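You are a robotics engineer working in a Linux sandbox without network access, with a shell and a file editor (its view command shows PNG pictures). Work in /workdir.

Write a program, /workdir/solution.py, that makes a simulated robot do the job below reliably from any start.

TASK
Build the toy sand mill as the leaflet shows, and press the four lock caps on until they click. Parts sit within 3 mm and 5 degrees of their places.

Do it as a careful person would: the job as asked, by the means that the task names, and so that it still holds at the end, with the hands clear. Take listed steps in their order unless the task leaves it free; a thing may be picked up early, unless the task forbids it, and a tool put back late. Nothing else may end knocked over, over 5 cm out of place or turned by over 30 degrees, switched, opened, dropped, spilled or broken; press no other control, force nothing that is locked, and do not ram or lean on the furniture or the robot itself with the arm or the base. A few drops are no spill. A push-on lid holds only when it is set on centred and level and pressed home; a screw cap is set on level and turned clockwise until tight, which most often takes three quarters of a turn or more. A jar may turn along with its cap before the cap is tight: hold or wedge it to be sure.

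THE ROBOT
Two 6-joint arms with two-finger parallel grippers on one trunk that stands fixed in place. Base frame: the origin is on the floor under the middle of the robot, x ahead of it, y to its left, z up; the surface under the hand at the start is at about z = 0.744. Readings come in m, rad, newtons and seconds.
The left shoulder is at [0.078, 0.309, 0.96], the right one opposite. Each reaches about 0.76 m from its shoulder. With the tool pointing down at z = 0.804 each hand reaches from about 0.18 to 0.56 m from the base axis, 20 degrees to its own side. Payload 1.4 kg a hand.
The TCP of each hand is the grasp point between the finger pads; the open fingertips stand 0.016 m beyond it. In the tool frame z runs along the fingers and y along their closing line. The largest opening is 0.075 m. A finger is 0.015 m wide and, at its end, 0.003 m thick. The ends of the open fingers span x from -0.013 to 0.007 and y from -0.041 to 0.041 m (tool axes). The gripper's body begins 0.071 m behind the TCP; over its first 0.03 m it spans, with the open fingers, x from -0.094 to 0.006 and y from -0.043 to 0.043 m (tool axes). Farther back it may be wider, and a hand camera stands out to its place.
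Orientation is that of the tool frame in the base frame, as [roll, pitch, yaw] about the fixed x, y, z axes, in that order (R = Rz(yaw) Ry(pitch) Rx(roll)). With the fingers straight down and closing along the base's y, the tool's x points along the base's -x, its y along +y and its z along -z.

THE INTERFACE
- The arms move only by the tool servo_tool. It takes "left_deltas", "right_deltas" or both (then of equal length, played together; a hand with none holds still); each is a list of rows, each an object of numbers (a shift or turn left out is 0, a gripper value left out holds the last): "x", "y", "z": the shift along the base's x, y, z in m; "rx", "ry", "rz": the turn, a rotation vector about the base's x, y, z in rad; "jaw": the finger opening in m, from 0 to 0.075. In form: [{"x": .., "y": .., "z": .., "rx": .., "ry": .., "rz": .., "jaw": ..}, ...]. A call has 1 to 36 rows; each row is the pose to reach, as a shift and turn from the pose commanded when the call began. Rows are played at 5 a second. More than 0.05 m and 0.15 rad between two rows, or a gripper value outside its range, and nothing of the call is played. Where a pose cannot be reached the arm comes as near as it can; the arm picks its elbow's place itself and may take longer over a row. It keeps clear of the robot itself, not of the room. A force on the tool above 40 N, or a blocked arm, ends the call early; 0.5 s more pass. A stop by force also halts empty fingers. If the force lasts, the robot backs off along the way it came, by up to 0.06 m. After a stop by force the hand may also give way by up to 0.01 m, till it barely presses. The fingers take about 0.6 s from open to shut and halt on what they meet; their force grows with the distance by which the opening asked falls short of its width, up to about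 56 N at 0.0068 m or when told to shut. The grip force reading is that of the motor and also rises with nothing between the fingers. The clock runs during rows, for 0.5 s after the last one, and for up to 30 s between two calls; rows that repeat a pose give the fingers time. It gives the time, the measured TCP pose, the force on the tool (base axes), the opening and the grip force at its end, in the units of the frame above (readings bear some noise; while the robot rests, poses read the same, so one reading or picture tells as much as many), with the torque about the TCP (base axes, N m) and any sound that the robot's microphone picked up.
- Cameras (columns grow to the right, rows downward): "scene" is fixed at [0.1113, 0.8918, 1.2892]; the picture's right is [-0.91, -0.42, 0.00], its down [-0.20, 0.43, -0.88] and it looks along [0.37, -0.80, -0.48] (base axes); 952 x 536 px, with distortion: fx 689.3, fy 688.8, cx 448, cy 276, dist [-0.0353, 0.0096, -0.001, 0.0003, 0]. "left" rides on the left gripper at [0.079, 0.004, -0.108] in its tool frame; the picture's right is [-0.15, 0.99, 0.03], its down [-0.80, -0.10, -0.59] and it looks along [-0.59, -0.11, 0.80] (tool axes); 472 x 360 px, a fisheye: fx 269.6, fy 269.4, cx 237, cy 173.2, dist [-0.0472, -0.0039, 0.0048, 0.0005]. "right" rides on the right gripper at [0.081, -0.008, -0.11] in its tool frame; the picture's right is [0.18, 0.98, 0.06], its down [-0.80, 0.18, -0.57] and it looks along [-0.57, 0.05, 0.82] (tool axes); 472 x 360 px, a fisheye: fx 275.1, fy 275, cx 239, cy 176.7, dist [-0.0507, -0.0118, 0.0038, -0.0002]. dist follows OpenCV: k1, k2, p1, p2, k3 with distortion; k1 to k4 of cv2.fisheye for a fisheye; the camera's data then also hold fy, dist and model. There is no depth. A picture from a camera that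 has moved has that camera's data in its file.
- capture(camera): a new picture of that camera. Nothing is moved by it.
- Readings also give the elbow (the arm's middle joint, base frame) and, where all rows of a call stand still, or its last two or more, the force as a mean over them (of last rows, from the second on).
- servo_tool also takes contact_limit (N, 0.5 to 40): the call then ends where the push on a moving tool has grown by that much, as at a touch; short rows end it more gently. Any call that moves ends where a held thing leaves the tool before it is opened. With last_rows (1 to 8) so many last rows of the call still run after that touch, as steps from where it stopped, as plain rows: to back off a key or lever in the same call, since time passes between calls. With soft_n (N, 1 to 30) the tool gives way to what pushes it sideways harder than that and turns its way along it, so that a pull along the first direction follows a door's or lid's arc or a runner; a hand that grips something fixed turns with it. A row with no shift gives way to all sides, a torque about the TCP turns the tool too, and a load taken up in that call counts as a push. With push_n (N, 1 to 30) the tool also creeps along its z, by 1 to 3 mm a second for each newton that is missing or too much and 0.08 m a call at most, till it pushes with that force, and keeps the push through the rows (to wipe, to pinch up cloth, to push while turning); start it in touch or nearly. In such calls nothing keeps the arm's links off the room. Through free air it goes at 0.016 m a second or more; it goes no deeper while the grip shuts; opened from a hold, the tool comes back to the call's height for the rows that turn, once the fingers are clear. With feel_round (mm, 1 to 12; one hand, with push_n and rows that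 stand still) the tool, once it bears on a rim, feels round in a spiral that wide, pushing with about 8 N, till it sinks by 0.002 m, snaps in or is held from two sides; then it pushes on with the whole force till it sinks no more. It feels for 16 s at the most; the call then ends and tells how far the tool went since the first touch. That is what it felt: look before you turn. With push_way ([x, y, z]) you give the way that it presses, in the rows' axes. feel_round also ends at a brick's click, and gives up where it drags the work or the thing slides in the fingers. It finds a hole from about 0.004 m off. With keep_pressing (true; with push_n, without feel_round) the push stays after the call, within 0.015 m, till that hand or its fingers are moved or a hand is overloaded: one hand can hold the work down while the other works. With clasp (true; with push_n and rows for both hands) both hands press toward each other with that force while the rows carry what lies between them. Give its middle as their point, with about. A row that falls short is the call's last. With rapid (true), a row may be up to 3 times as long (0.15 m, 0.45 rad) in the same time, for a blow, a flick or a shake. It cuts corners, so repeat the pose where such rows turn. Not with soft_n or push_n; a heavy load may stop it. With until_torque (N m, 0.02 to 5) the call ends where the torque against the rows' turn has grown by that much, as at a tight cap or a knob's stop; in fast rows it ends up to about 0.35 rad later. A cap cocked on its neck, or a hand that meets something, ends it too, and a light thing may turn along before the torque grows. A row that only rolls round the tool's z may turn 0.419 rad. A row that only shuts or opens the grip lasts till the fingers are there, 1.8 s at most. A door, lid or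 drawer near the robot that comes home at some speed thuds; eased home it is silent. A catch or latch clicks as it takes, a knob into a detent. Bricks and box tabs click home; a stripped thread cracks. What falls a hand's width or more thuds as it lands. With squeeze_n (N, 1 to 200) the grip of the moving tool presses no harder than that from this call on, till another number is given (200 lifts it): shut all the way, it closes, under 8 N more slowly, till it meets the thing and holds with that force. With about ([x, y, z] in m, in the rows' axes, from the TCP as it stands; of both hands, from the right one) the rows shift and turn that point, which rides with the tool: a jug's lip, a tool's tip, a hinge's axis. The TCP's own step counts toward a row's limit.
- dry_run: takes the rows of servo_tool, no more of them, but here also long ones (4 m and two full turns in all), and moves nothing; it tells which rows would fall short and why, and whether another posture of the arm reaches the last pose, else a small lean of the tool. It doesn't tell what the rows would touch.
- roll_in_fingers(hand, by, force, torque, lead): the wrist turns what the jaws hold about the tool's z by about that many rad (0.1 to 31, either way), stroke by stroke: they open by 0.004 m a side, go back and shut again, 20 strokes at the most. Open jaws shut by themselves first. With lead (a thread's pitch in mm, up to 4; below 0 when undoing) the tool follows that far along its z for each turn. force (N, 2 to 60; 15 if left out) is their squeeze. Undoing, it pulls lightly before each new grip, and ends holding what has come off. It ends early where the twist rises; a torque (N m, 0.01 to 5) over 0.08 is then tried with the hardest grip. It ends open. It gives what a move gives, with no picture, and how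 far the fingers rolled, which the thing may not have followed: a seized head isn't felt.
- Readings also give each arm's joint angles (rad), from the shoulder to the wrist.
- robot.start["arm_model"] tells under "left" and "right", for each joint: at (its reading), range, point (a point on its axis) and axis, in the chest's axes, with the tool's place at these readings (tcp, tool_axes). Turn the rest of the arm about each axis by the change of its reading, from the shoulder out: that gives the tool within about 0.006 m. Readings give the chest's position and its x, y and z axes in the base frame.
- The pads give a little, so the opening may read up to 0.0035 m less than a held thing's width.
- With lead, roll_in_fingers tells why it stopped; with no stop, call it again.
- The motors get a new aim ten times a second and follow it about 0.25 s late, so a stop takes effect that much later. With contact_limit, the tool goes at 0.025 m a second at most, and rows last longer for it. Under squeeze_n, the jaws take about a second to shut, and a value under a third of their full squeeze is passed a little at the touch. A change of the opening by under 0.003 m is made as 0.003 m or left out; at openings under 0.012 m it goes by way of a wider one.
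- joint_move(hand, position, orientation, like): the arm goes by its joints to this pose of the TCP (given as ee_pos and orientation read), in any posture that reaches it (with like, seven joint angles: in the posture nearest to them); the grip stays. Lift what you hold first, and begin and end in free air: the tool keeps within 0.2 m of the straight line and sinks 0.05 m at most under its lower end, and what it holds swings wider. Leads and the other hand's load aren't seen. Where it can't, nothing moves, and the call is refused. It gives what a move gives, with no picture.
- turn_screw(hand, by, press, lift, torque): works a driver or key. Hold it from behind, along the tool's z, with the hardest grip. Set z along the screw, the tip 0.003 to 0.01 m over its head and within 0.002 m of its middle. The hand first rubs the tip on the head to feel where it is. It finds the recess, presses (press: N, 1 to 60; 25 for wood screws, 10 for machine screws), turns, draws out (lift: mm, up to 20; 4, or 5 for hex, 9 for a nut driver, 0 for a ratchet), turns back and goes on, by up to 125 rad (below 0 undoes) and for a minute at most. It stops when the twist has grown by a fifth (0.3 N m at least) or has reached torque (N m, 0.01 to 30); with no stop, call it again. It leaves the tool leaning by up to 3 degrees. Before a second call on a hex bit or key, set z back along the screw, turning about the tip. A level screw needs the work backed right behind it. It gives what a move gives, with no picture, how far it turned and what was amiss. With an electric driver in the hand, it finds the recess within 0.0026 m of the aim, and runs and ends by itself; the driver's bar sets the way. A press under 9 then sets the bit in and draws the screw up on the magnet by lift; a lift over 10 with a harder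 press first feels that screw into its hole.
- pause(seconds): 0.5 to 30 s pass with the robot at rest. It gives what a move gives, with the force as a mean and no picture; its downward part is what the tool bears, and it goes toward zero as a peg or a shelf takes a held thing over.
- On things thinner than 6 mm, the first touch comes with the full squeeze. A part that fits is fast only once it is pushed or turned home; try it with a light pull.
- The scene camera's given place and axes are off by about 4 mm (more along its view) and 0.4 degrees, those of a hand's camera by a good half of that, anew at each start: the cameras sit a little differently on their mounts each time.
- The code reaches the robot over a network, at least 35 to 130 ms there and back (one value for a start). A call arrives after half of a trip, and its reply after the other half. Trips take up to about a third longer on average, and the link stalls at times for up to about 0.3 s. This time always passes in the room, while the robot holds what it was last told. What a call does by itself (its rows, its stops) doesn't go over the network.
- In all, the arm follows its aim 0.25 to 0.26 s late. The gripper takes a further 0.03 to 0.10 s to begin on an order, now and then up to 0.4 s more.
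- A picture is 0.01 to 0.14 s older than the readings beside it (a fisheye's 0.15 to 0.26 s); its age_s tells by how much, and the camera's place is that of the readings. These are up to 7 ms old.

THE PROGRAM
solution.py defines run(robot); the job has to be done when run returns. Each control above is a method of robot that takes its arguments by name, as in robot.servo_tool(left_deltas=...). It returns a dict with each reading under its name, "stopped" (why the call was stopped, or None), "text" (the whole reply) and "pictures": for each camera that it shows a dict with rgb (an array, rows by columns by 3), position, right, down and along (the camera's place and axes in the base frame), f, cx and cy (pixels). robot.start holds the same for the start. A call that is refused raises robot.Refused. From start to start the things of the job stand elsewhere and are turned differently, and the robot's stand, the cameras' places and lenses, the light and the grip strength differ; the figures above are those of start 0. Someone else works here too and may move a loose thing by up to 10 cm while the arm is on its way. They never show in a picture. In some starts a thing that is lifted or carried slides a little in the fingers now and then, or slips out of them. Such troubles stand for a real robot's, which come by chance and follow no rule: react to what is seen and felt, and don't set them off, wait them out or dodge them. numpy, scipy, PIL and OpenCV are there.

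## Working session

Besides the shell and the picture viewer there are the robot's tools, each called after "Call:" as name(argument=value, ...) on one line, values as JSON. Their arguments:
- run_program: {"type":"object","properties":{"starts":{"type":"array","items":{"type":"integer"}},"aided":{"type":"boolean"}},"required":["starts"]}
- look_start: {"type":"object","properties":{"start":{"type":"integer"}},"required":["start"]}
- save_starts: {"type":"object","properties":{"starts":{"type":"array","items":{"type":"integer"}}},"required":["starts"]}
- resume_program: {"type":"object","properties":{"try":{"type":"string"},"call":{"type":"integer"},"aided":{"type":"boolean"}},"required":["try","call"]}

Start 0 reads:
time: 0.0
left_ee_pos: [0.2803, 0.4316, 0.9552]
left_orientation: [3.136, -0.021, -3.126]
left_force: [0.4, -0.4, 0.5]
left_moment: [-0.01, -0.01, 0.03]
left_finger_gap: 0.075
left_grip_force: 0.1
left_joint angles: [-0.457, 0.11, 0.0, 1.813, 1.236, 1.585, -0.442]
left_elbow: [0.1039, 0.3209, 1.2219]
right_ee_pos: [0.3425, -0.2631, 0.958]
right_orientation: [-3.124, 0.0, -3.136]
right_force: [0.4, 0.0, 0.7]
right_moment: [-0.01, 0.0, -0.03]
right_finger_gap: 0.075
right_grip_force: 0.0
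right_joint angles: [0.122, 0.22, 0.0, 1.669, 1.255, 1.588, 0.117]
right_elbow: [0.1369, -0.2909, 1.218]
chest position: [-0.0002, -0.0001, 0.96]
chest axes: [[1.0, -0.0003, 0.0], [0.0003, 1.0, 0.0], [0.0, 0.0, 1.0]]
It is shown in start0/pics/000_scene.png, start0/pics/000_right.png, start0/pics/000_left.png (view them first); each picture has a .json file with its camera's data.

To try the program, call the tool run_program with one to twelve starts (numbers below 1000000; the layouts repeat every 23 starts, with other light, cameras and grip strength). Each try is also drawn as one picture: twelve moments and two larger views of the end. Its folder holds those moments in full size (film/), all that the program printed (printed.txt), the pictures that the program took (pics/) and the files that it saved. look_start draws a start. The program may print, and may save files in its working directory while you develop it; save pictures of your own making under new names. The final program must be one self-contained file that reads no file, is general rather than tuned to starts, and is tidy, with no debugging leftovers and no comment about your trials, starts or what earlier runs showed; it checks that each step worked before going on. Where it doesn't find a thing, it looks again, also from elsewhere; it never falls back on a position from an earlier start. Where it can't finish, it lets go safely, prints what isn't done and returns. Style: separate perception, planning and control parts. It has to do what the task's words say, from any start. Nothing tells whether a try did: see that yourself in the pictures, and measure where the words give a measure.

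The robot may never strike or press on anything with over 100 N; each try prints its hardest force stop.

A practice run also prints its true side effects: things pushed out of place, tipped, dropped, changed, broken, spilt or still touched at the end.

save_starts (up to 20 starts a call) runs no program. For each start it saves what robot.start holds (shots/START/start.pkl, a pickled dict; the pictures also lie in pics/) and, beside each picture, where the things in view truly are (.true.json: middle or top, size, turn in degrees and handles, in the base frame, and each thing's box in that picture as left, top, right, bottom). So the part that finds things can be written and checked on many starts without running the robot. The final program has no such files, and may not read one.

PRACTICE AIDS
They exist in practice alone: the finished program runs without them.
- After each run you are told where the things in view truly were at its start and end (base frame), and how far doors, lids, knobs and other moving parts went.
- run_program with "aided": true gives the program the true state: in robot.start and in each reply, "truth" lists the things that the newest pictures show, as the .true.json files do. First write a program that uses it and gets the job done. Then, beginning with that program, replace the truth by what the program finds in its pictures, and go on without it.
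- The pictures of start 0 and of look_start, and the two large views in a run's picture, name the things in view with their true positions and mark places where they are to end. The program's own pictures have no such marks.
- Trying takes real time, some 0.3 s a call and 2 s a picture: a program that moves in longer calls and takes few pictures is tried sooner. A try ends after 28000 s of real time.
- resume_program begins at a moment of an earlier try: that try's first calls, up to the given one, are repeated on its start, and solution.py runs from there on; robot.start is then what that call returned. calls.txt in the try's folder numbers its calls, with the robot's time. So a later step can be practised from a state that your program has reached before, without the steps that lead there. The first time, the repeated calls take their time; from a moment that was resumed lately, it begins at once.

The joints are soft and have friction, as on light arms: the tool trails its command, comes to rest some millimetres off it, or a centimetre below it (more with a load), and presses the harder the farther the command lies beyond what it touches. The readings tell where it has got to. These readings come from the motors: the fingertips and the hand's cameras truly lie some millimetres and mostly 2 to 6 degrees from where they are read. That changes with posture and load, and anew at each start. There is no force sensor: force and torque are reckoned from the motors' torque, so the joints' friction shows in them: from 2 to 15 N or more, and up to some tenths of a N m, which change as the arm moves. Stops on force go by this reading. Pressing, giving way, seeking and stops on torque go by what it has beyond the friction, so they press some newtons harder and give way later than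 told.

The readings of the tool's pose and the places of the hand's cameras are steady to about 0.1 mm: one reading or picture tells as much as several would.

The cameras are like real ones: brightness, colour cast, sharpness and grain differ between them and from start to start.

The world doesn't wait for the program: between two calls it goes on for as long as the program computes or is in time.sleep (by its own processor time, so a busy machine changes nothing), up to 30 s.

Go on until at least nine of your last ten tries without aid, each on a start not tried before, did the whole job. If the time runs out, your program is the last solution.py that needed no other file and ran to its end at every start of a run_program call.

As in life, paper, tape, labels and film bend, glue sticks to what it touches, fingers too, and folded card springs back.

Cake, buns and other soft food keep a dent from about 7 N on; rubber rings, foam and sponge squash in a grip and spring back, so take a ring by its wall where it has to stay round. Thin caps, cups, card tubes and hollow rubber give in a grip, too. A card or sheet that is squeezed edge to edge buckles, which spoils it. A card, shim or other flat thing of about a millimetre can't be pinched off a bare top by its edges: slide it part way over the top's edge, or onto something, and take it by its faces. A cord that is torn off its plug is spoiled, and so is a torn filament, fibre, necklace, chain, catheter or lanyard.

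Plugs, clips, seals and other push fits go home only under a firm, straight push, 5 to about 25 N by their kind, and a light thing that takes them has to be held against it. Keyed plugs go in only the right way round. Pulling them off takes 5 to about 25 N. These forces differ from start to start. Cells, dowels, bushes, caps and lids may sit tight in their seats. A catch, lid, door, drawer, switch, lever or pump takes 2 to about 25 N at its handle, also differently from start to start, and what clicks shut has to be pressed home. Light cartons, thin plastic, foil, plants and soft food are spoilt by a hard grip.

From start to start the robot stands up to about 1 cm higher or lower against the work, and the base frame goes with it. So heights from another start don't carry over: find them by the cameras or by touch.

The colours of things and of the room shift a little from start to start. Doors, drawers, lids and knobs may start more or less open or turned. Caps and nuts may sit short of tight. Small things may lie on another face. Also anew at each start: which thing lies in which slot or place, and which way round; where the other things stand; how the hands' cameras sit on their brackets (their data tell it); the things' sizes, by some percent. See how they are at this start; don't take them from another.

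```bash
cd /workdir; ls -laR . | head -50; cat start0/pics/*.json; nproc; free -g; python3 -c "import cv2, scipy, numpy; print(cv2.__version__, scipy.__version__, numpy.__version__)"; pip list 2>/dev/null
```

```text
.:
total 16
drwxr-xr-x  4 agent agent 4096 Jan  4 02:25 .
drwxr-xr-x 22 root  root  4096 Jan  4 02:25 ..
drwxr-xr-x  2 agent agent 4096 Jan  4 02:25 pics
drwxr-xr-x  3 agent agent 4096 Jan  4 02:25 start0

./pics:
total 8
drwxr-xr-x 2 agent agent 4096 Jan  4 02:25 .
drwxr-xr-x 4 agent agent 4096 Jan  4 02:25 ..

./start0:
total 12
drwxr-xr-x 3 agent agent 4096 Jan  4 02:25 .
drwxr-xr-x 4 agent agent 4096 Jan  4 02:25 ..
drwxr-xr-x 2 agent agent 4096 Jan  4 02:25 pics

./start0/pics:
total 1180
drwxr-xr-x 2 agent agent   4096 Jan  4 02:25 .
drwxr-xr-x 3 agent agent   4096 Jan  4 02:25 ..
-rw-r--r-- 1 agent agent    276 Jan  1  1970 000_left.json
-rw-r--r-- 1 agent agent 282947 Jan  1  1970 000_left.png
-rw-r--r-- 1 agent agent    276 Jan  1  1970 000_right.json
-rw-r--r-- 1 agent agent 234995 Jan  1  1970 000_right.png
-rw-r--r-- 1 agent agent    276 Jan  1  1970 000_scene.json
-rw-r--r-- 1 agent agent 660539 Jan  1  1970 000_scene.png
{"position": [0.2036, 0.4346, 1.0644], "right": [0.1275, 0.9915, -0.026], "down": [0.8114, -0.0893, 0.5776], "along": [0.5704, -0.0947, -0.8159], "f": 269.6, "cx": 237.0, "cy": 173.2, "fy": 269.4, "dist": [-0.0472, -0.0039, 0.0048, 0.0005], "model": "fisheye", "age_s": 0.235}{"position": [0.2623, -0.2701, 1.0675], "right": [-0.1852, 0.9794, -0.0801], "down": [0.7997, 0.1976, 0.5669], "along": [0.571, 0.041, -0.8199], "f": 275.1, "cx": 239.0, "cy": 176.7, "fy": 275.0, "dist": [-0.0507, -0.0118, 0.0038, -0.0002], "model": "fisheye", "age_s": 0.203}{"position": [0.1113, 0.8918, 1.2892], "right": [-0.9073, -0.4205, 0.0], "down": [-0.2002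, 0.432, -0.8794], "along": [0.3698, -0.7979, -0.4761], "f": 689.3, "cx": 448.0, "cy": 276.0, "fy": 688.8, "dist": [-0.0353, 0.0096, -0.001, 0.0003, 0], "model": "radial", "age_s": 0.034}2
               total        used        free      shared  buff/cache   available
Mem:               3           0           3           0           0           3
Swap:              0           0           0
4.12.0 1.16.1 2.3.5
```

View /workdir/start0/pics/000_scene.png

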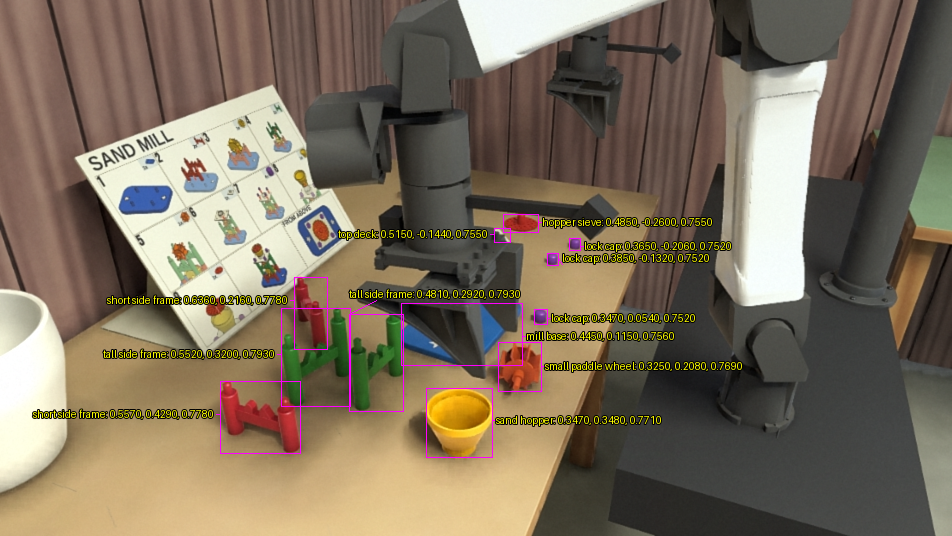

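View /workdir/start0/pics/000_left.png

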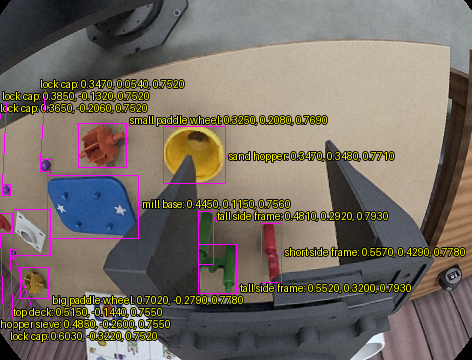

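View /workdir/start0/pics/000_right.png

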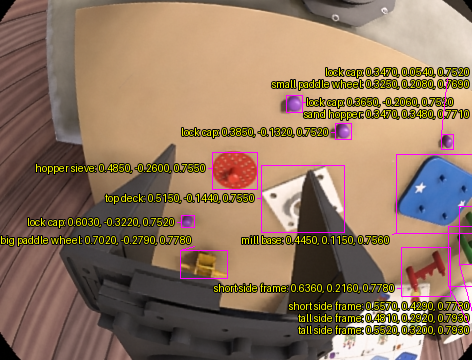

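Call:
save_starts(starts=[0,1,2,3,4,5,6,7,8,9,10,11])

```text
shots/0: start.pkl, pics/000_scene.true.json, pics/000_right.true.json, pics/000_left.true.json
shots/1: start.pkl, pics/000_scene.true.json, pics/000_right.true.json, pics/000_left.true.json
shots/2: start.pkl, pics/000_scene.true.json, pics/000_right.true.json, pics/000_left.true.json
shots/3: start.pkl, pics/000_scene.true.json, pics/000_right.true.json, pics/000_left.true.json
shots/4: start.pkl, pics/000_scene.true.json, pics/000_right.true.json, pics/000_left.true.json
shots/5: start.pkl, pics/000_scene.true.json, pics/000_right.true.json, pics/000_left.true.json
shots/6: start.pkl, pics/000_scene.true.json, pics/000_right.true.json, pics/000_left.true.json
shots/7: start.pkl, pics/000_scene.true.json, pics/000_right.true.json, pics/000_left.true.json
shots/8: start.pkl, pics/000_scene.true.json, pics/000_right.true.json, pics/000_left.true.json
shots/9: start.pkl, pics/000_scene.true.json, pics/000_right.true.json, pics/000_left.true.json
shots/10: start.pkl, pics/000_scene.true.json, pics/000_right.true.json, pics/000_left.true.json
shots/11: start.pkl, pics/000_scene.true.json, pics/000_right.true.json, pics/000_left.true.json
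```

```bash
cd /workdir; ls -R shots/0; cat shots/0/pics/000_left.true.json; echo; python3 -c "
import pickle
d=pickle.load(open('shots/0/start.pkl','rb'))
for k,v in d.items():
    if k=='pictures':
        for c,p in v.items(): print(c,{a:(b if a!='rgb' else b.shape) for a,b in p.items()})
    else: print(k,':',v)
"
```

```text
shots/0:
pics
start.pkl

shots/0/pics:
000_left.json
000_left.png
000_left.true.json
000_right.json
000_right.png
000_right.true.json
000_scene.json
000_scene.png
000_scene.true.json
{"time_s": 0.0, "things": [{"name": "mill base", "centre": [0.445, 0.115, 0.756], "size": [0.182, 0.126, 0.025], "yaw": 86.0, "tilt": 0, "foot_top_z": [0.744, 0.769], "box": [47, 175, 138, 238]}, {"name": "short side frame", "centre": [0.636, 0.216, 0.778], "size": [0.096, 0.019, 0.069], "yaw": -39.0, "tilt": 0, "foot_top_z": [0.744, 0.813]}, {"name": "short side frame", "centre": [0.557, 0.429, 0.778], "size": [0.096, 0.019, 0.069], "yaw": -177.0, "tilt": 0, "foot_top_z": [0.744, 0.813], "box": [261, 223, 281, 282]}, {"name": "big paddle wheel", "centre": [0.702, -0.279, 0.778], "size": [0.068, 0.09, 0.068], "yaw": 176.0, "tilt": 0, "foot_top_z": [0.744, 0.812], "box": [20, 267, 48, 298]}, {"name": "tall side frame", "centre": [0.481, 0.292, 0.793], "size": [0.096, 0.019, 0.098], "yaw": -94.0, "tilt": 0, "foot_top_z": [0.744, 0.842], "box": [198, 211, 213, 264]}, {"name": "tall side frame", "centre": [0.552, 0.32, 0.793], "size": [0.096, 0.019, 0.098], "yaw": -105.0, "tilt": 0, "foot_top_z": [0.744, 0.842], "box": [198, 244, 236, 293]}, {"name": "small paddle wheel", "centre": [0.325, 0.208, 0.769], "size": [0.051, 0.09, 0.051], "yaw": 13.0, "tilt": 0, "foot_top_z": [0.744, 0.795], "box": [78, 123, 126, 167]}, {"name": "top deck", "centre": [0.515, -0.144, 0.755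], "size": [0.103, 0.096, 0.021], "yaw": -50.0, "tilt": 0, "foot_top_z": [0.744, 0.765], "box": [13, 209, 50, 255]}, {"name": "sand hopper", "centre": [0.347, 0.348, 0.771], "size": [0.073, 0.073, 0.054], "yaw": 26.0, "tilt": 0, "foot_top_z": [0.744, 0.798], "box": [163, 126, 225, 183]}, {"name": "hopper sieve", "centre": [0.485, -0.26, 0.755], "size": [0.065, 0.065, 0.023], "yaw": -42.0, "tilt": 0, "foot_top_z": [0.744, 0.767], "box": [-5, 213, 12, 233]}, {"name": "lock cap", "centre": [0.365, -0.206, 0.752], "size": [0.018, 0.018, 0.016], "yaw": 38.0, "tilt": 0, "foot_top_z": [0.744, 0.76], "box": [-14, 180, -7, 190]}, {"name": "lock cap", "centre": [0.385, -0.132, 0.752], "size": [0.018, 0.018, 0.016], "yaw": -153.0, "tilt": 0, "foot_top_z": [0.744, 0.76], "box": [2, 184, 10, 195]}, {"name": "lock cap", "centre": [0.603, -0.322, 0.752], "size": [0.018, 0.018, 0.016], "yaw": 87.0, "tilt": 0, "foot_top_z": [0.744, 0.76], "box": [10, 249, 17, 257]}, {"name": "lock cap", "centre": [0.347, 0.054, 0.752], "size": [0.018, 0.018, 0.016], "yaw": 90.0, "tilt": 0, "foot_top_z": [0.744, 0.76], "box": [40, 159, 51, 171]}]}
stopped : None
text : time: 0.0
left_ee_pos: [0.2803, 0.4316, 0.9552]
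left_orientation: [3.136, -0.021, -3.126]
left_force: [0.4, -0.4, 0.5]
left_moment: [-0.01, -0.01, 0.03]
left_finger_gap: 0.075
left_grip_force: 0.1
left_joint angles: [-0.457, 0.11, 0.0, 1.813, 1.236, 1.585, -0.442]
left_elbow: [0.1039, 0.3209, 1.2219]
right_ee_pos: [0.3425, -0.2631, 0.958]
right_orientation: [-3.124, 0.0, -3.136]
right_force: [0.4, 0.0, 0.7]
right_moment: [-0.01, 0.0, -0.03]
right_finger_gap: 0.075
right_grip_force: 0.0
right_joint angles: [0.122, 0.22, 0.0, 1.669, 1.255, 1.588, 0.117]
right_elbow: [0.1369, -0.2909, 1.218]
chest position: [-0.0002, -0.0001, 0.96]
chest axes: [[1.0, -0.0003, 0.0], [0.0003, 1.0, 0.0], [0.0, 0.0, 1.0]]
time : 0.0
left_ee_pos : [0.2803, 0.4316, 0.9552]
left_orientation : [3.136, -0.021, -3.126]
left_force : [0.4, -0.4, 0.5]
left_moment : [-0.01, -0.01, 0.03]
left_finger_gap : 0.075
left_grip_force : 0.1
left_joint angles : [-0.457, 0.11, 0.0, 1.813, 1.236, 1.585, -0.442]
left_elbow : [0.1039, 0.3209, 1.2219]
right_ee_pos : [0.3425, -0.2631, 0.958]
right_orientation : [-3.124, 0.0, -3.136]
right_force : [0.4, 0.0, 0.7]
right_moment : [-0.01, 0.0, -0.03]
right_finger_gap : 0.075
right_grip_force : 0.0
right_joint angles : [0.122, 0.22, 0.0, 1.669, 1.255, 1.588, 0.117]
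right_elbow : [0.1369, -0.2909, 1.218]
chest position : [-0.0002, -0.0001, 0.96]
chest axes : [[1.0, -0.0003, 0.0], [0.0003, 1.0, 0.0], [0.0, 0.0, 1.0]]
scene {'position': array([0.1113, 0.8918, 1.2892]), 'right': array([-0.9073, -0.4205,  0.    ]), 'down': array([-0.2002,  0.432 , -0.8794]), 'along': array([ 0.3698, -0.7979, -0.4761]), 'f': 689.3, 'cx': 448.0, 'cy': 276.0, 'fy': 688.8, 'dist': array([-0.0353,  0.0096, -0.001 ,  0.0003,  0.    ]), 'model': 'radial', 'age_s': 0.034, 'rgb': (536, 952, 3)}
right {'position': array([ 0.2623, -0.2701,  1.0675]), 'right': array([-0.1852,  0.9794, -0.0801]), 'down': array([0.7997, 0.1976, 0.5669]), 'along': array([ 0.571 ,  0.041 , -0.8199]), 'f': 275.1, 'cx': 239.0, 'cy': 176.7, 'fy': 275.0, 'dist': array([-0.0507, -0.0118,  0.0038, -0.0002]), 'model': 'fisheye', 'age_s': 0.203, 'rgb': (360, 472, 3)}
left {'position': array([0.2036, 0.4346, 1.0644]), 'right': array([ 0.1275,  0.9915, -0.026 ]), 'down': array([ 0.8114, -0.0893,  0.5776]), 'along': array([ 0.5704, -0.0947, -0.8159]), 'f': 269.6, 'cx': 237.0, 'cy': 173.2, 'fy': 269.4, 'dist': array([-0.0472, -0.0039,  0.0048,  0.0005]), 'model': 'fisheye', 'age_s': 0.235, 'rgb': (360, 472, 3)}
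arm_model : {'left': {'at': [-0.45658, 0.10908, 0.0, 1.8134, 1.23604, 1.58458, -0.44122], 'range': [[-2.58309, 3.01942], [-1.53589, 2.05949], [0.0, 0.0], [0.03491, 3.05433], [-1.53589, 1.53589], [0.03491, 3.10669], [-2.05949, 2.05949]], 'point': [[0.06, 0.3, -0.0409], [0.078, 0.3088, 0.0], [0.078, 0.3088, 0.0], [0.1038, 0.3215, 0.2624], [0.3288, 0.432, 0.2343], [0.3631, 0.4489, 0.1597], [0.3269, 0.4316, 0.1251]], 'axis': [[0.0, 0.0, -1.0], [-0.4409, 0.8976, 0.0], [0.0, 0.0, 0.0], [-0.4409, 0.8976, 0.0], [-0.4409, 0.8976, 0.0], [0.8974, 0.4408, -0.017], [0.0213, -0.0049, 0.9998]], 'slides': [False, False, False, False, False, False, False], 'tcp': [0.2801, 0.4316, -0.005], 'tool_axes': [[-0.9997, -0.0153, 0.0212], [-0.0152, 0.9999, 0.0052], [-0.0213, 0.0049, -0.9998]]}, 'right': {'at': [0.12217, 0.22009, 0.0, 1.66784, 1.25507, 1.58755, 0.11694], 'range': [[-2.58309, 3.01942], [-1.53589, 2.05949], [0.0, 0.0], [0.03491, 3.05433], [-1.53589, 1.53589], [0.03491, 3.10669], [-2.05949, 2.05949]], 'point': [[0.06, -0.3, -0.0409], [0.0798, -0.2975, 0.0], [0.0798, -0.2975, 0.0], [0.1371, -0.2905, 0.2576], [0.3867, -0.2598, 0.2382], [0.4258, -0.2551, 0.1642], [0.3866, -0.2605, 0.1289]], 'axis': [[0.0, 0.0, 1.0], [-0.1219, 0.9925, 0.0], [0.0, 0.0, 0.0], [-0.1219, 0.9925, 0.0], [-0.1219, 0.9925, 0.0], [-0.9925, -0.1219, 0.0014], [0.0006, -0.0168, -0.9999]], 'slides': [False, False, False, False, False, False, False], 'tcp': [0.3427, -0.2629, -0.0021], 'tool_axes': [[-1.0, -0.0053, -0.0005], [-0.0053, 0.9998, -0.0168], [0.0006, -0.0168, -0.9999]]}}
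```

Call:
save_starts(starts=[12,13,14,15,16,17,18,19,20,21,22])

```text
shots/12: start.pkl, pics/000_scene.true.json, pics/000_right.true.json, pics/000_left.true.json
shots/13: start.pkl, pics/000_scene.true.json, pics/000_right.true.json, pics/000_left.true.json
shots/14: start.pkl, pics/000_scene.true.json, pics/000_right.true.json, pics/000_left.true.json
shots/15: start.pkl, pics/000_scene.true.json, pics/000_right.true.json, pics/000_left.true.json
shots/16: start.pkl, pics/000_scene.true.json, pics/000_right.true.json, pics/000_left.true.json
shots/17: start.pkl, pics/000_scene.true.json, pics/000_right.true.json, pics/000_left.true.json
shots/18: start.pkl, pics/000_scene.true.json, pics/000_right.true.json, pics/000_left.true.json
shots/19: start.pkl, pics/000_scene.true.json, pics/000_right.true.json, pics/000_left.true.json
shots/20: start.pkl, pics/000_scene.true.json, pics/000_right.true.json, pics/000_left.true.json
shots/21: start.pkl, pics/000_scene.true.json, pics/000_right.true.json, pics/000_left.true.json
shots/22: start.pkl, pics/000_scene.true.json, pics/000_right.true.json, pics/000_left.true.json
```

```bash
cd /workdir; mkdir -p v; cat > t1.py <<'E'
import pickle, json, numpy as np, cv2
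for s in range(23):
    seen={}
    for c in ['scene','left','right']:
        for t in json.load(open(f'shots/{s}/pics/000_{c}.true.json'))['things']:
            seen[(t['name'],tuple(t['centre']))]=t
    print('---',s,len(seen))
    if s<3:
      for k,t in sorted(seen.items()):
        print('  ',t['name'],t['centre'],t['size'],t['yaw'],t['tilt'],t['foot_top_z'],{a:b for a,b in t.items() if a not in('name','centre','size','yaw','tilt','foot_top_z','box')})
    else:
      for k,t in sorted(seen.items()):
        if t['name']=='mill base' or t['tilt']!=0: print('  ',t['name'],t['centre'],t['size'],t['yaw'],t['tilt'],t['foot_top_z'])
d=pickle.load(open('shots/0/start.pkl','rb'))
im=d['pictures']['scene']['rgb'][70:360,60:370]
cv2.imwrite('v/a.png',cv2.resize(im[:,:,::-1],None,fx=4,fy=4,interpolation=cv2.INTER_CUBIC))
E
python3 t1.py
```

```text
--- 0 14
   big paddle wheel [0.702, -0.279, 0.778] [0.068, 0.09, 0.068] 176.0 0 [0.744, 0.812] {}
   hopper sieve [0.485, -0.26, 0.755] [0.065, 0.065, 0.023] -42.0 0 [0.744, 0.767] {}
   lock cap [0.347, 0.054, 0.752] [0.018, 0.018, 0.016] 90.0 0 [0.744, 0.76] {}
   lock cap [0.365, -0.206, 0.752] [0.018, 0.018, 0.016] 38.0 0 [0.744, 0.76] {}
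   lock cap [0.385, -0.132, 0.752] [0.018, 0.018, 0.016] -153.0 0 [0.744, 0.76] {}
   lock cap [0.603, -0.322, 0.752] [0.018, 0.018, 0.016] 87.0 0 [0.744, 0.76] {}
   mill base [0.445, 0.115, 0.756] [0.182, 0.126, 0.025] 86.0 0 [0.744, 0.769] {}
   sand hopper [0.347, 0.348, 0.771] [0.073, 0.073, 0.054] 26.0 0 [0.744, 0.798] {}
   short side frame [0.557, 0.429, 0.778] [0.096, 0.019, 0.069] -177.0 0 [0.744, 0.813] {}
   short side frame [0.636, 0.216, 0.778] [0.096, 0.019, 0.069] -39.0 0 [0.744, 0.813] {}
   small paddle wheel [0.325, 0.208, 0.769] [0.051, 0.09, 0.051] 13.0 0 [0.744, 0.795] {}
   tall side frame [0.481, 0.292, 0.793] [0.096, 0.019, 0.098] -94.0 0 [0.744, 0.842] {}
   tall side frame [0.552, 0.32, 0.793] [0.096, 0.019, 0.098] -105.0 0 [0.744, 0.842] {}
   top deck [0.515, -0.144, 0.755] [0.103, 0.096, 0.021] -50.0 0 [0.744, 0.765] {}
--- 1 14
   big paddle wheel [0.64, -0.13, 0.772] [0.068, 0.089, 0.068] 72.0 0 [0.738, 0.806] {}
   hopper sieve [0.407, -0.312, 0.75] [0.065, 0.065, 0.023] 137.0 0 [0.738, 0.761] {}
   lock cap [0.356, -0.277, 0.746] [0.018, 0.018, 0.016] -159.0 0 [0.738, 0.754] {}
   lock cap [0.512, -0.434, 0.746] [0.018, 0.018, 0.016] -87.0 0 [0.738, 0.754] {}
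   lock cap [0.533, -0.157, 0.746] [0.018, 0.018, 0.016] -63.0 0 [0.738, 0.754] {}
   lock cap [0.546, -0.294, 0.746] [0.018, 0.018, 0.016] -46.0 0 [0.738, 0.754] {}
   mill base [0.482, -0.018, 0.75] [0.181, 0.125, 0.025] 172.0 0 [0.738, 0.763] {}
   sand hopper [0.713, -0.493, 0.765] [0.072, 0.072, 0.053] -105.0 0 [0.738, 0.791] {}
   short side frame [0.517, 0.129, 0.772] [0.095, 0.019, 0.068] -113.0 0 [0.738, 0.807] {}
   short side frame [0.581, 0.14, 0.772] [0.095, 0.019, 0.068] -97.0 0 [0.738, 0.807] {}
   small paddle wheel [0.702, 0.321, 0.763] [0.05, 0.089, 0.05] 114.0 0 [0.738, 0.788] {}
   tall side frame [0.458, 0.2, 0.787] [0.095, 0.019, 0.097] -56.0 0 [0.738, 0.835] {}
   tall side frame [0.492, 0.388, 0.787] [0.095, 0.019, 0.097] -108.0 0 [0.738, 0.835] {}
   top deck [0.399, -0.439, 0.749] [0.103, 0.095, 0.021] -56.0 0 [0.738, 0.759] {}
--- 2 14
   big paddle wheel [0.331, -0.16, 0.771] [0.069, 0.092, 0.069] -75.0 0 [0.736, 0.805] {}
   hopper sieve [0.364, -0.026, 0.747] [0.067, 0.067, 0.023] 163.0 0 [0.736, 0.759] {}
   lock cap [0.369, 0.069, 0.744] [0.019, 0.019, 0.017] 83.0 0 [0.736, 0.752] {}
   lock cap [0.394, 0.033, 0.744] [0.019, 0.019, 0.017] -109.0 0 [0.736, 0.752] {}
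   lock cap [0.521, -0.096, 0.744] [0.019, 0.019, 0.017] -17.0 0 [0.736, 0.752] {}
   lock cap [0.666, -0.074, 0.744] [0.019, 0.019, 0.017] -110.0 0 [0.736, 0.752] {}
   mill base [0.564, 0.124, 0.748] [0.185, 0.129, 0.025] -64.0 0 [0.736, 0.761] {}
   sand hopper [0.41, 0.482, 0.763] [0.074, 0.074, 0.055] 97.0 0 [0.736, 0.79] {}
   short side frame [0.552, 0.365, 0.771] [0.097, 0.019, 0.07] 81.0 0 [0.736, 0.806] {}
   short side frame [0.658, 0.406, 0.771] [0.097, 0.019, 0.07] -107.0 0 [0.736, 0.806] {}
   small paddle wheel [0.387, 0.201, 0.762] [0.051, 0.092, 0.051] -14.0 0 [0.736, 0.787] {}
   tall side frame [0.304, 0.343, 0.785] [0.097, 0.019, 0.099] 52.0 0 [0.736, 0.835] {}
   tall side frame [0.473, 0.367, 0.785] [0.097, 0.019, 0.099] -59.0 0 [0.736, 0.835] {}
   top deck [0.529, -0.191, 0.747] [0.105, 0.097, 0.021] 130.0 0 [0.736, 0.757] {}
--- 3 14
   mill base [0.451, 0.073, 0.758] [0.187, 0.13, 0.026] -79.0 0 [0.745, 0.771]
--- 4 14
   mill base [0.535, 0.224, 0.762] [0.181, 0.125, 0.025] -175.0 0 [0.75, 0.774]
--- 5 14
   mill base [0.541, 0.117, 0.744] [0.187, 0.13, 0.026] 89.0 0 [0.731, 0.757]
--- 6 15
   mill base [0.379, 0.051, 0.762] [0.185, 0.129, 0.025] -69.0 0 [0.749, 0.775]
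--- 7 14
   mill base [0.444, 0.314, 0.759] [0.177, 0.123, 0.024] 161.0 0 [0.746, 0.771]
--- 8 14
   mill base [0.428, 0.09, 0.754] [0.185, 0.129, 0.025] -2.0 0 [0.742, 0.767]
--- 9 14
   mill base [0.503, 0.052, 0.753] [0.18, 0.125, 0.025] 11.0 0 [0.74, 0.765]
--- 10 14
   mill base [0.504, 0.019, 0.753] [0.184, 0.128, 0.025] -18.0 0 [0.741, 0.766]
--- 11 13
   mill base [0.573, -0.35, 0.747] [0.183, 0.127, 0.025] 10.0 0 [0.735, 0.76]
--- 12 14
   mill base [0.381, 0.071, 0.752] [0.188, 0.131, 0.026] -166.0 0 [0.739, 0.765]
--- 13 14
   mill base [0.497, 0.311, 0.761] [0.181, 0.126, 0.025] -174.0 0 [0.748, 0.773]
--- 14 14
   mill base [0.545, 0.191, 0.758] [0.19, 0.132, 0.026] -71.0 0 [0.745, 0.771]
--- 15 14
   mill base [0.488, 0.048, 0.746] [0.18, 0.125, 0.025] 157.0 0 [0.734, 0.759]
--- 16 14
   mill base [0.59, -0.016, 0.743] [0.178, 0.123, 0.024] -114.0 0 [0.731, 0.755]
--- 17 14
   mill base [0.476, 0.057, 0.761] [0.179, 0.124, 0.024] -162.0 0 [0.748, 0.773]
--- 18 14
   mill base [0.535, 0.067, 0.748] [0.178, 0.124, 0.024] -53.0 0 [0.736, 0.761]
--- 19 14
   mill base [0.483, 0.114, 0.761] [0.176, 0.123, 0.024] -93.0 0 [0.749, 0.773]
--- 20 14
   mill base [0.397, 0.023, 0.75] [0.188, 0.131, 0.026] 84.0 0 [0.737, 0.763]
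--- 21 14
   mill base [0.422, 0.058, 0.761] [0.176, 0.123, 0.024] -135.0 0 [0.748, 0.773]
--- 22 14
   mill base [0.335, 0.112, 0.744] [0.185, 0.128, 0.025] 173.0 0 [0.731, 0.757]
```

View /workdir/v/a.png

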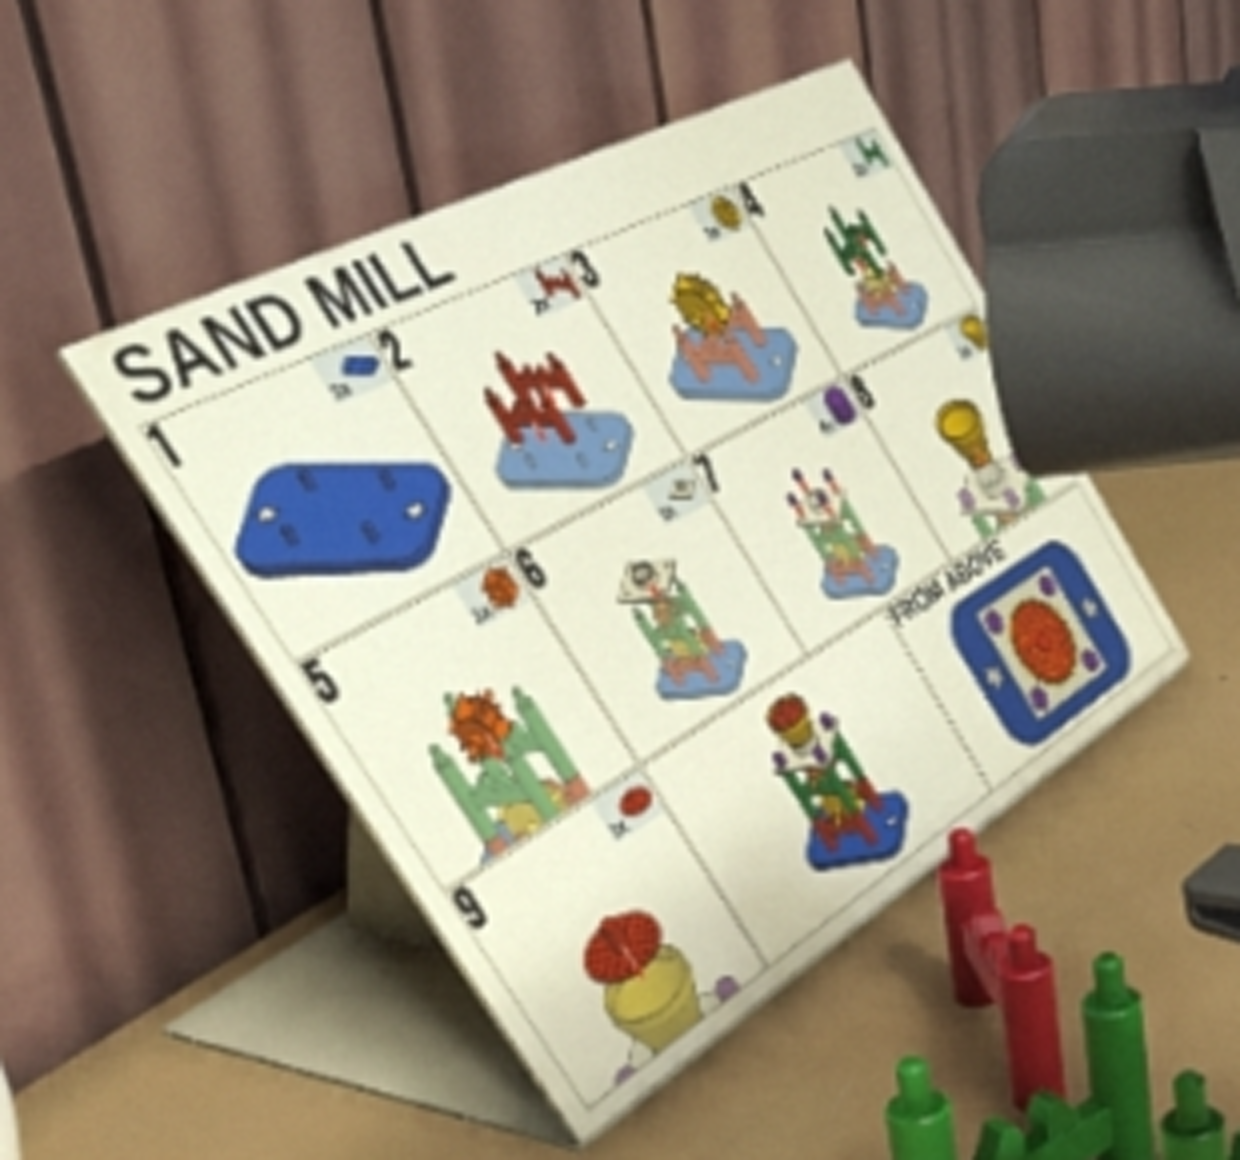

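```bash
cd /workdir; cat > t2.py <<'E'
import pickle, json, numpy as np, cv2
ims=[]
for s in range(23):
    d=pickle.load(open(f'shots/{s}/start.pkl','rb'))
    p=d['pictures']['scene']
    im=cv2.resize(p['rgb'][:,:,::-1],(640,360),interpolation=cv2.INTER_AREA).copy()
    cv2.putText(im,str(s),(5,25),0,0.9,(0,255,255),2)
    ims.append(im)
    print(s,p['rgb'].shape,p['position'],p['along'],p['f'],d['left_ee_pos'],d['right_ee_pos'],d['chest position'])
ims.append(ims[0]*0)
for k in range(2):
    g=ims[12*k:12*k+12]
    cv2.imwrite(f'v/m{k}.jpg',np.vstack([np.hstack(g[3*i:3*i+3]) for i in range(4)]),[1,92])
E
python3 t2.py
```

```text
0 (536, 952, 3) [0.1113 0.8918 1.2892] [ 0.3698 -0.7979 -0.4761] 689.3 [0.2803, 0.4316, 0.9552] [0.3425, -0.2631, 0.958] [-0.0002, -0.0001, 0.96]
1 (536, 952, 3) [ 0.2871 -1.0192  1.1945] [ 0.2438  0.8904 -0.3843] 679.0 [0.287, 0.4246, 1.0084] [0.3403, -0.1958, 0.9526] [-0.0001, -0.0, 0.9598]
2 (536, 952, 3) [0.0866 0.9427 1.2155] [ 0.3471 -0.8449 -0.4071] 716.5 [0.3455, 0.1939, 0.9509] [0.3181, -0.0959, 0.9746] [-0.0001, 0.0002, 0.9601]
3 (536, 952, 3) [ 0.1788 -0.8435  1.121 ] [ 0.2916  0.9001 -0.3238] 675.7 [0.2941, 0.4093, 0.9576] [0.328, -0.2166, 0.9595] [-0.0, 0.0001, 0.9599]
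4 (536, 952, 3) [-0.0827  1.0008  1.1262] [ 0.4886 -0.8215 -0.2941] 682.5 [0.3125, 0.432, 0.964] [0.2685, 0.0213, 0.9652] [0.0001, 0.0, 0.9599]
5 (536, 952, 3) [0.21   0.9352 1.1183] [ 0.2489 -0.9156 -0.3158] 674.7 [0.287, 0.4178, 0.983] [0.333, -0.2117, 0.9452] [0.0, 0.0001, 0.9601]
6 (536, 952, 3) [ 0.1033 -0.8061  1.3082] [ 0.2018  0.8358 -0.5106] 655.3 [0.3101, 0.2442, 0.9849] [0.2688, -0.0355, 0.9873] [0.0, -0.0001, 0.9599]
7 (536, 952, 3) [ 0.2785 -0.6927  1.0906] [ 0.1676  0.946  -0.2775] 671.8 [0.2745, 0.3584, 0.9603] [0.2678, 0.0263, 0.9619] [0.0002, 0.0002, 0.9598]
8 (536, 952, 3) [ 0.1623 -0.8287  1.2841] [ 0.3723  0.7955 -0.4781] 710.2 [0.3235, 0.0905, 0.9563] [0.291, -0.1611, 1.0032] [-0.0, -0.0001, 0.9599]
9 (536, 952, 3) [0.116  0.2708 1.8578] [ 0.334  -0.1615 -0.9286] 646.3 [0.286, 0.5662, 0.9551] [0.2852, -0.4257, 0.9541] [0.0002, 0.0001, 0.9602]
10 (536, 952, 3) [0.1997 0.8947 1.2375] [ 0.2392 -0.8801 -0.4102] 689.3 [0.2951, 0.1548, 0.9896] [0.2529, -0.0947, 1.0039] [-0.0, 0.0001, 0.96]
11 (536, 952, 3) [0.8332 0.5835 1.2277] [-0.272  -0.8811 -0.3868] 724.5 [0.2669, -0.037, 0.953] [0.2931, -0.3068, 0.949] [-0.0, 0.0001, 0.9598]
12 (536, 952, 3) [0.1419 0.1818 1.7822] [ 0.2886 -0.1872 -0.939 ] 553.9 [0.3014, 0.394, 0.9524] [0.3006, -0.256, 0.9528] [0.0, -0.0001, 0.96]
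13 (536, 952, 3) [0.4026 1.2263 1.1271] [ 0.0258 -0.9467 -0.321 ] 630.0 [0.308, 0.2487, 0.9618] [0.2711, -0.0339, 0.9917] [-0.0001, -0.0, 0.96]
14 (536, 952, 3) [-0.0329  1.3347  1.1862] [ 0.3848 -0.8904 -0.2431] 710.2 [0.3233, 0.2867, 0.9591] [0.3065, -0.3804, 0.9561] [0.0001, 0.0001, 0.9599]
15 (536, 952, 3) [-0.0228 -0.7903  1.2439] [ 0.6376  0.6562 -0.4036] 710.2 [0.3271, 0.5191, 0.9503] [0.3435, -0.19, 0.948] [-0.0002, -0.0002, 0.96]
16 (536, 952, 3) [ 0.1032 -0.9278  1.0549] [ 0.4098  0.8848 -0.2221] 703.1 [0.2813, 0.4348, 0.9985] [0.2433, -0.4862, 1.0171] [0.0001, -0.0001, 0.96]
17 (536, 952, 3) [-0.0863 -0.7693  1.1273] [ 0.5803  0.7611 -0.2898] 675.7 [0.2773, 0.4364, 0.9616] [0.3507, -0.1801, 0.9626] [0.0002, -0.0001, 0.9601]
18 (536, 952, 3) [0.1046 0.8367 1.1626] [ 0.4593 -0.814  -0.3557] 659.7 [0.3119, 0.1103, 0.9529] [0.2635, -0.4595, 1.0017] [-0.0, -0.0001, 0.9599]
19 (536, 952, 3) [0.1719 0.8576 1.2235] [ 0.3579 -0.8567 -0.3714] 689.3 [0.3705, 0.2277, 0.9625] [0.3009, -0.1383, 0.9618] [0.0, -0.0001, 0.9601]
20 (536, 952, 3) [0.019  0.8283 1.1145] [ 0.5206 -0.8051 -0.2843] 675.7 [0.298, 0.1544, 1.0133] [0.3543, -0.1709, 0.9521] [0.0002, -0.0, 0.9599]
21 (536, 952, 3) [ 0.0123 -0.7219  1.1777] [ 0.5272  0.7409 -0.4161] 703.1 [0.2706, 0.4543, 1.0104] [0.2858, -0.1728, 1.0141] [-0.0002, 0.0001, 0.9598]
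22 (536, 952, 3) [0.1182 0.9263 1.2199] [ 0.3723 -0.8373 -0.4004] 678.4 [0.3147, 0.1028, 0.9465] [0.3534, -0.1719, 0.9461] [0.0002, -0.0001, 0.9598]
```

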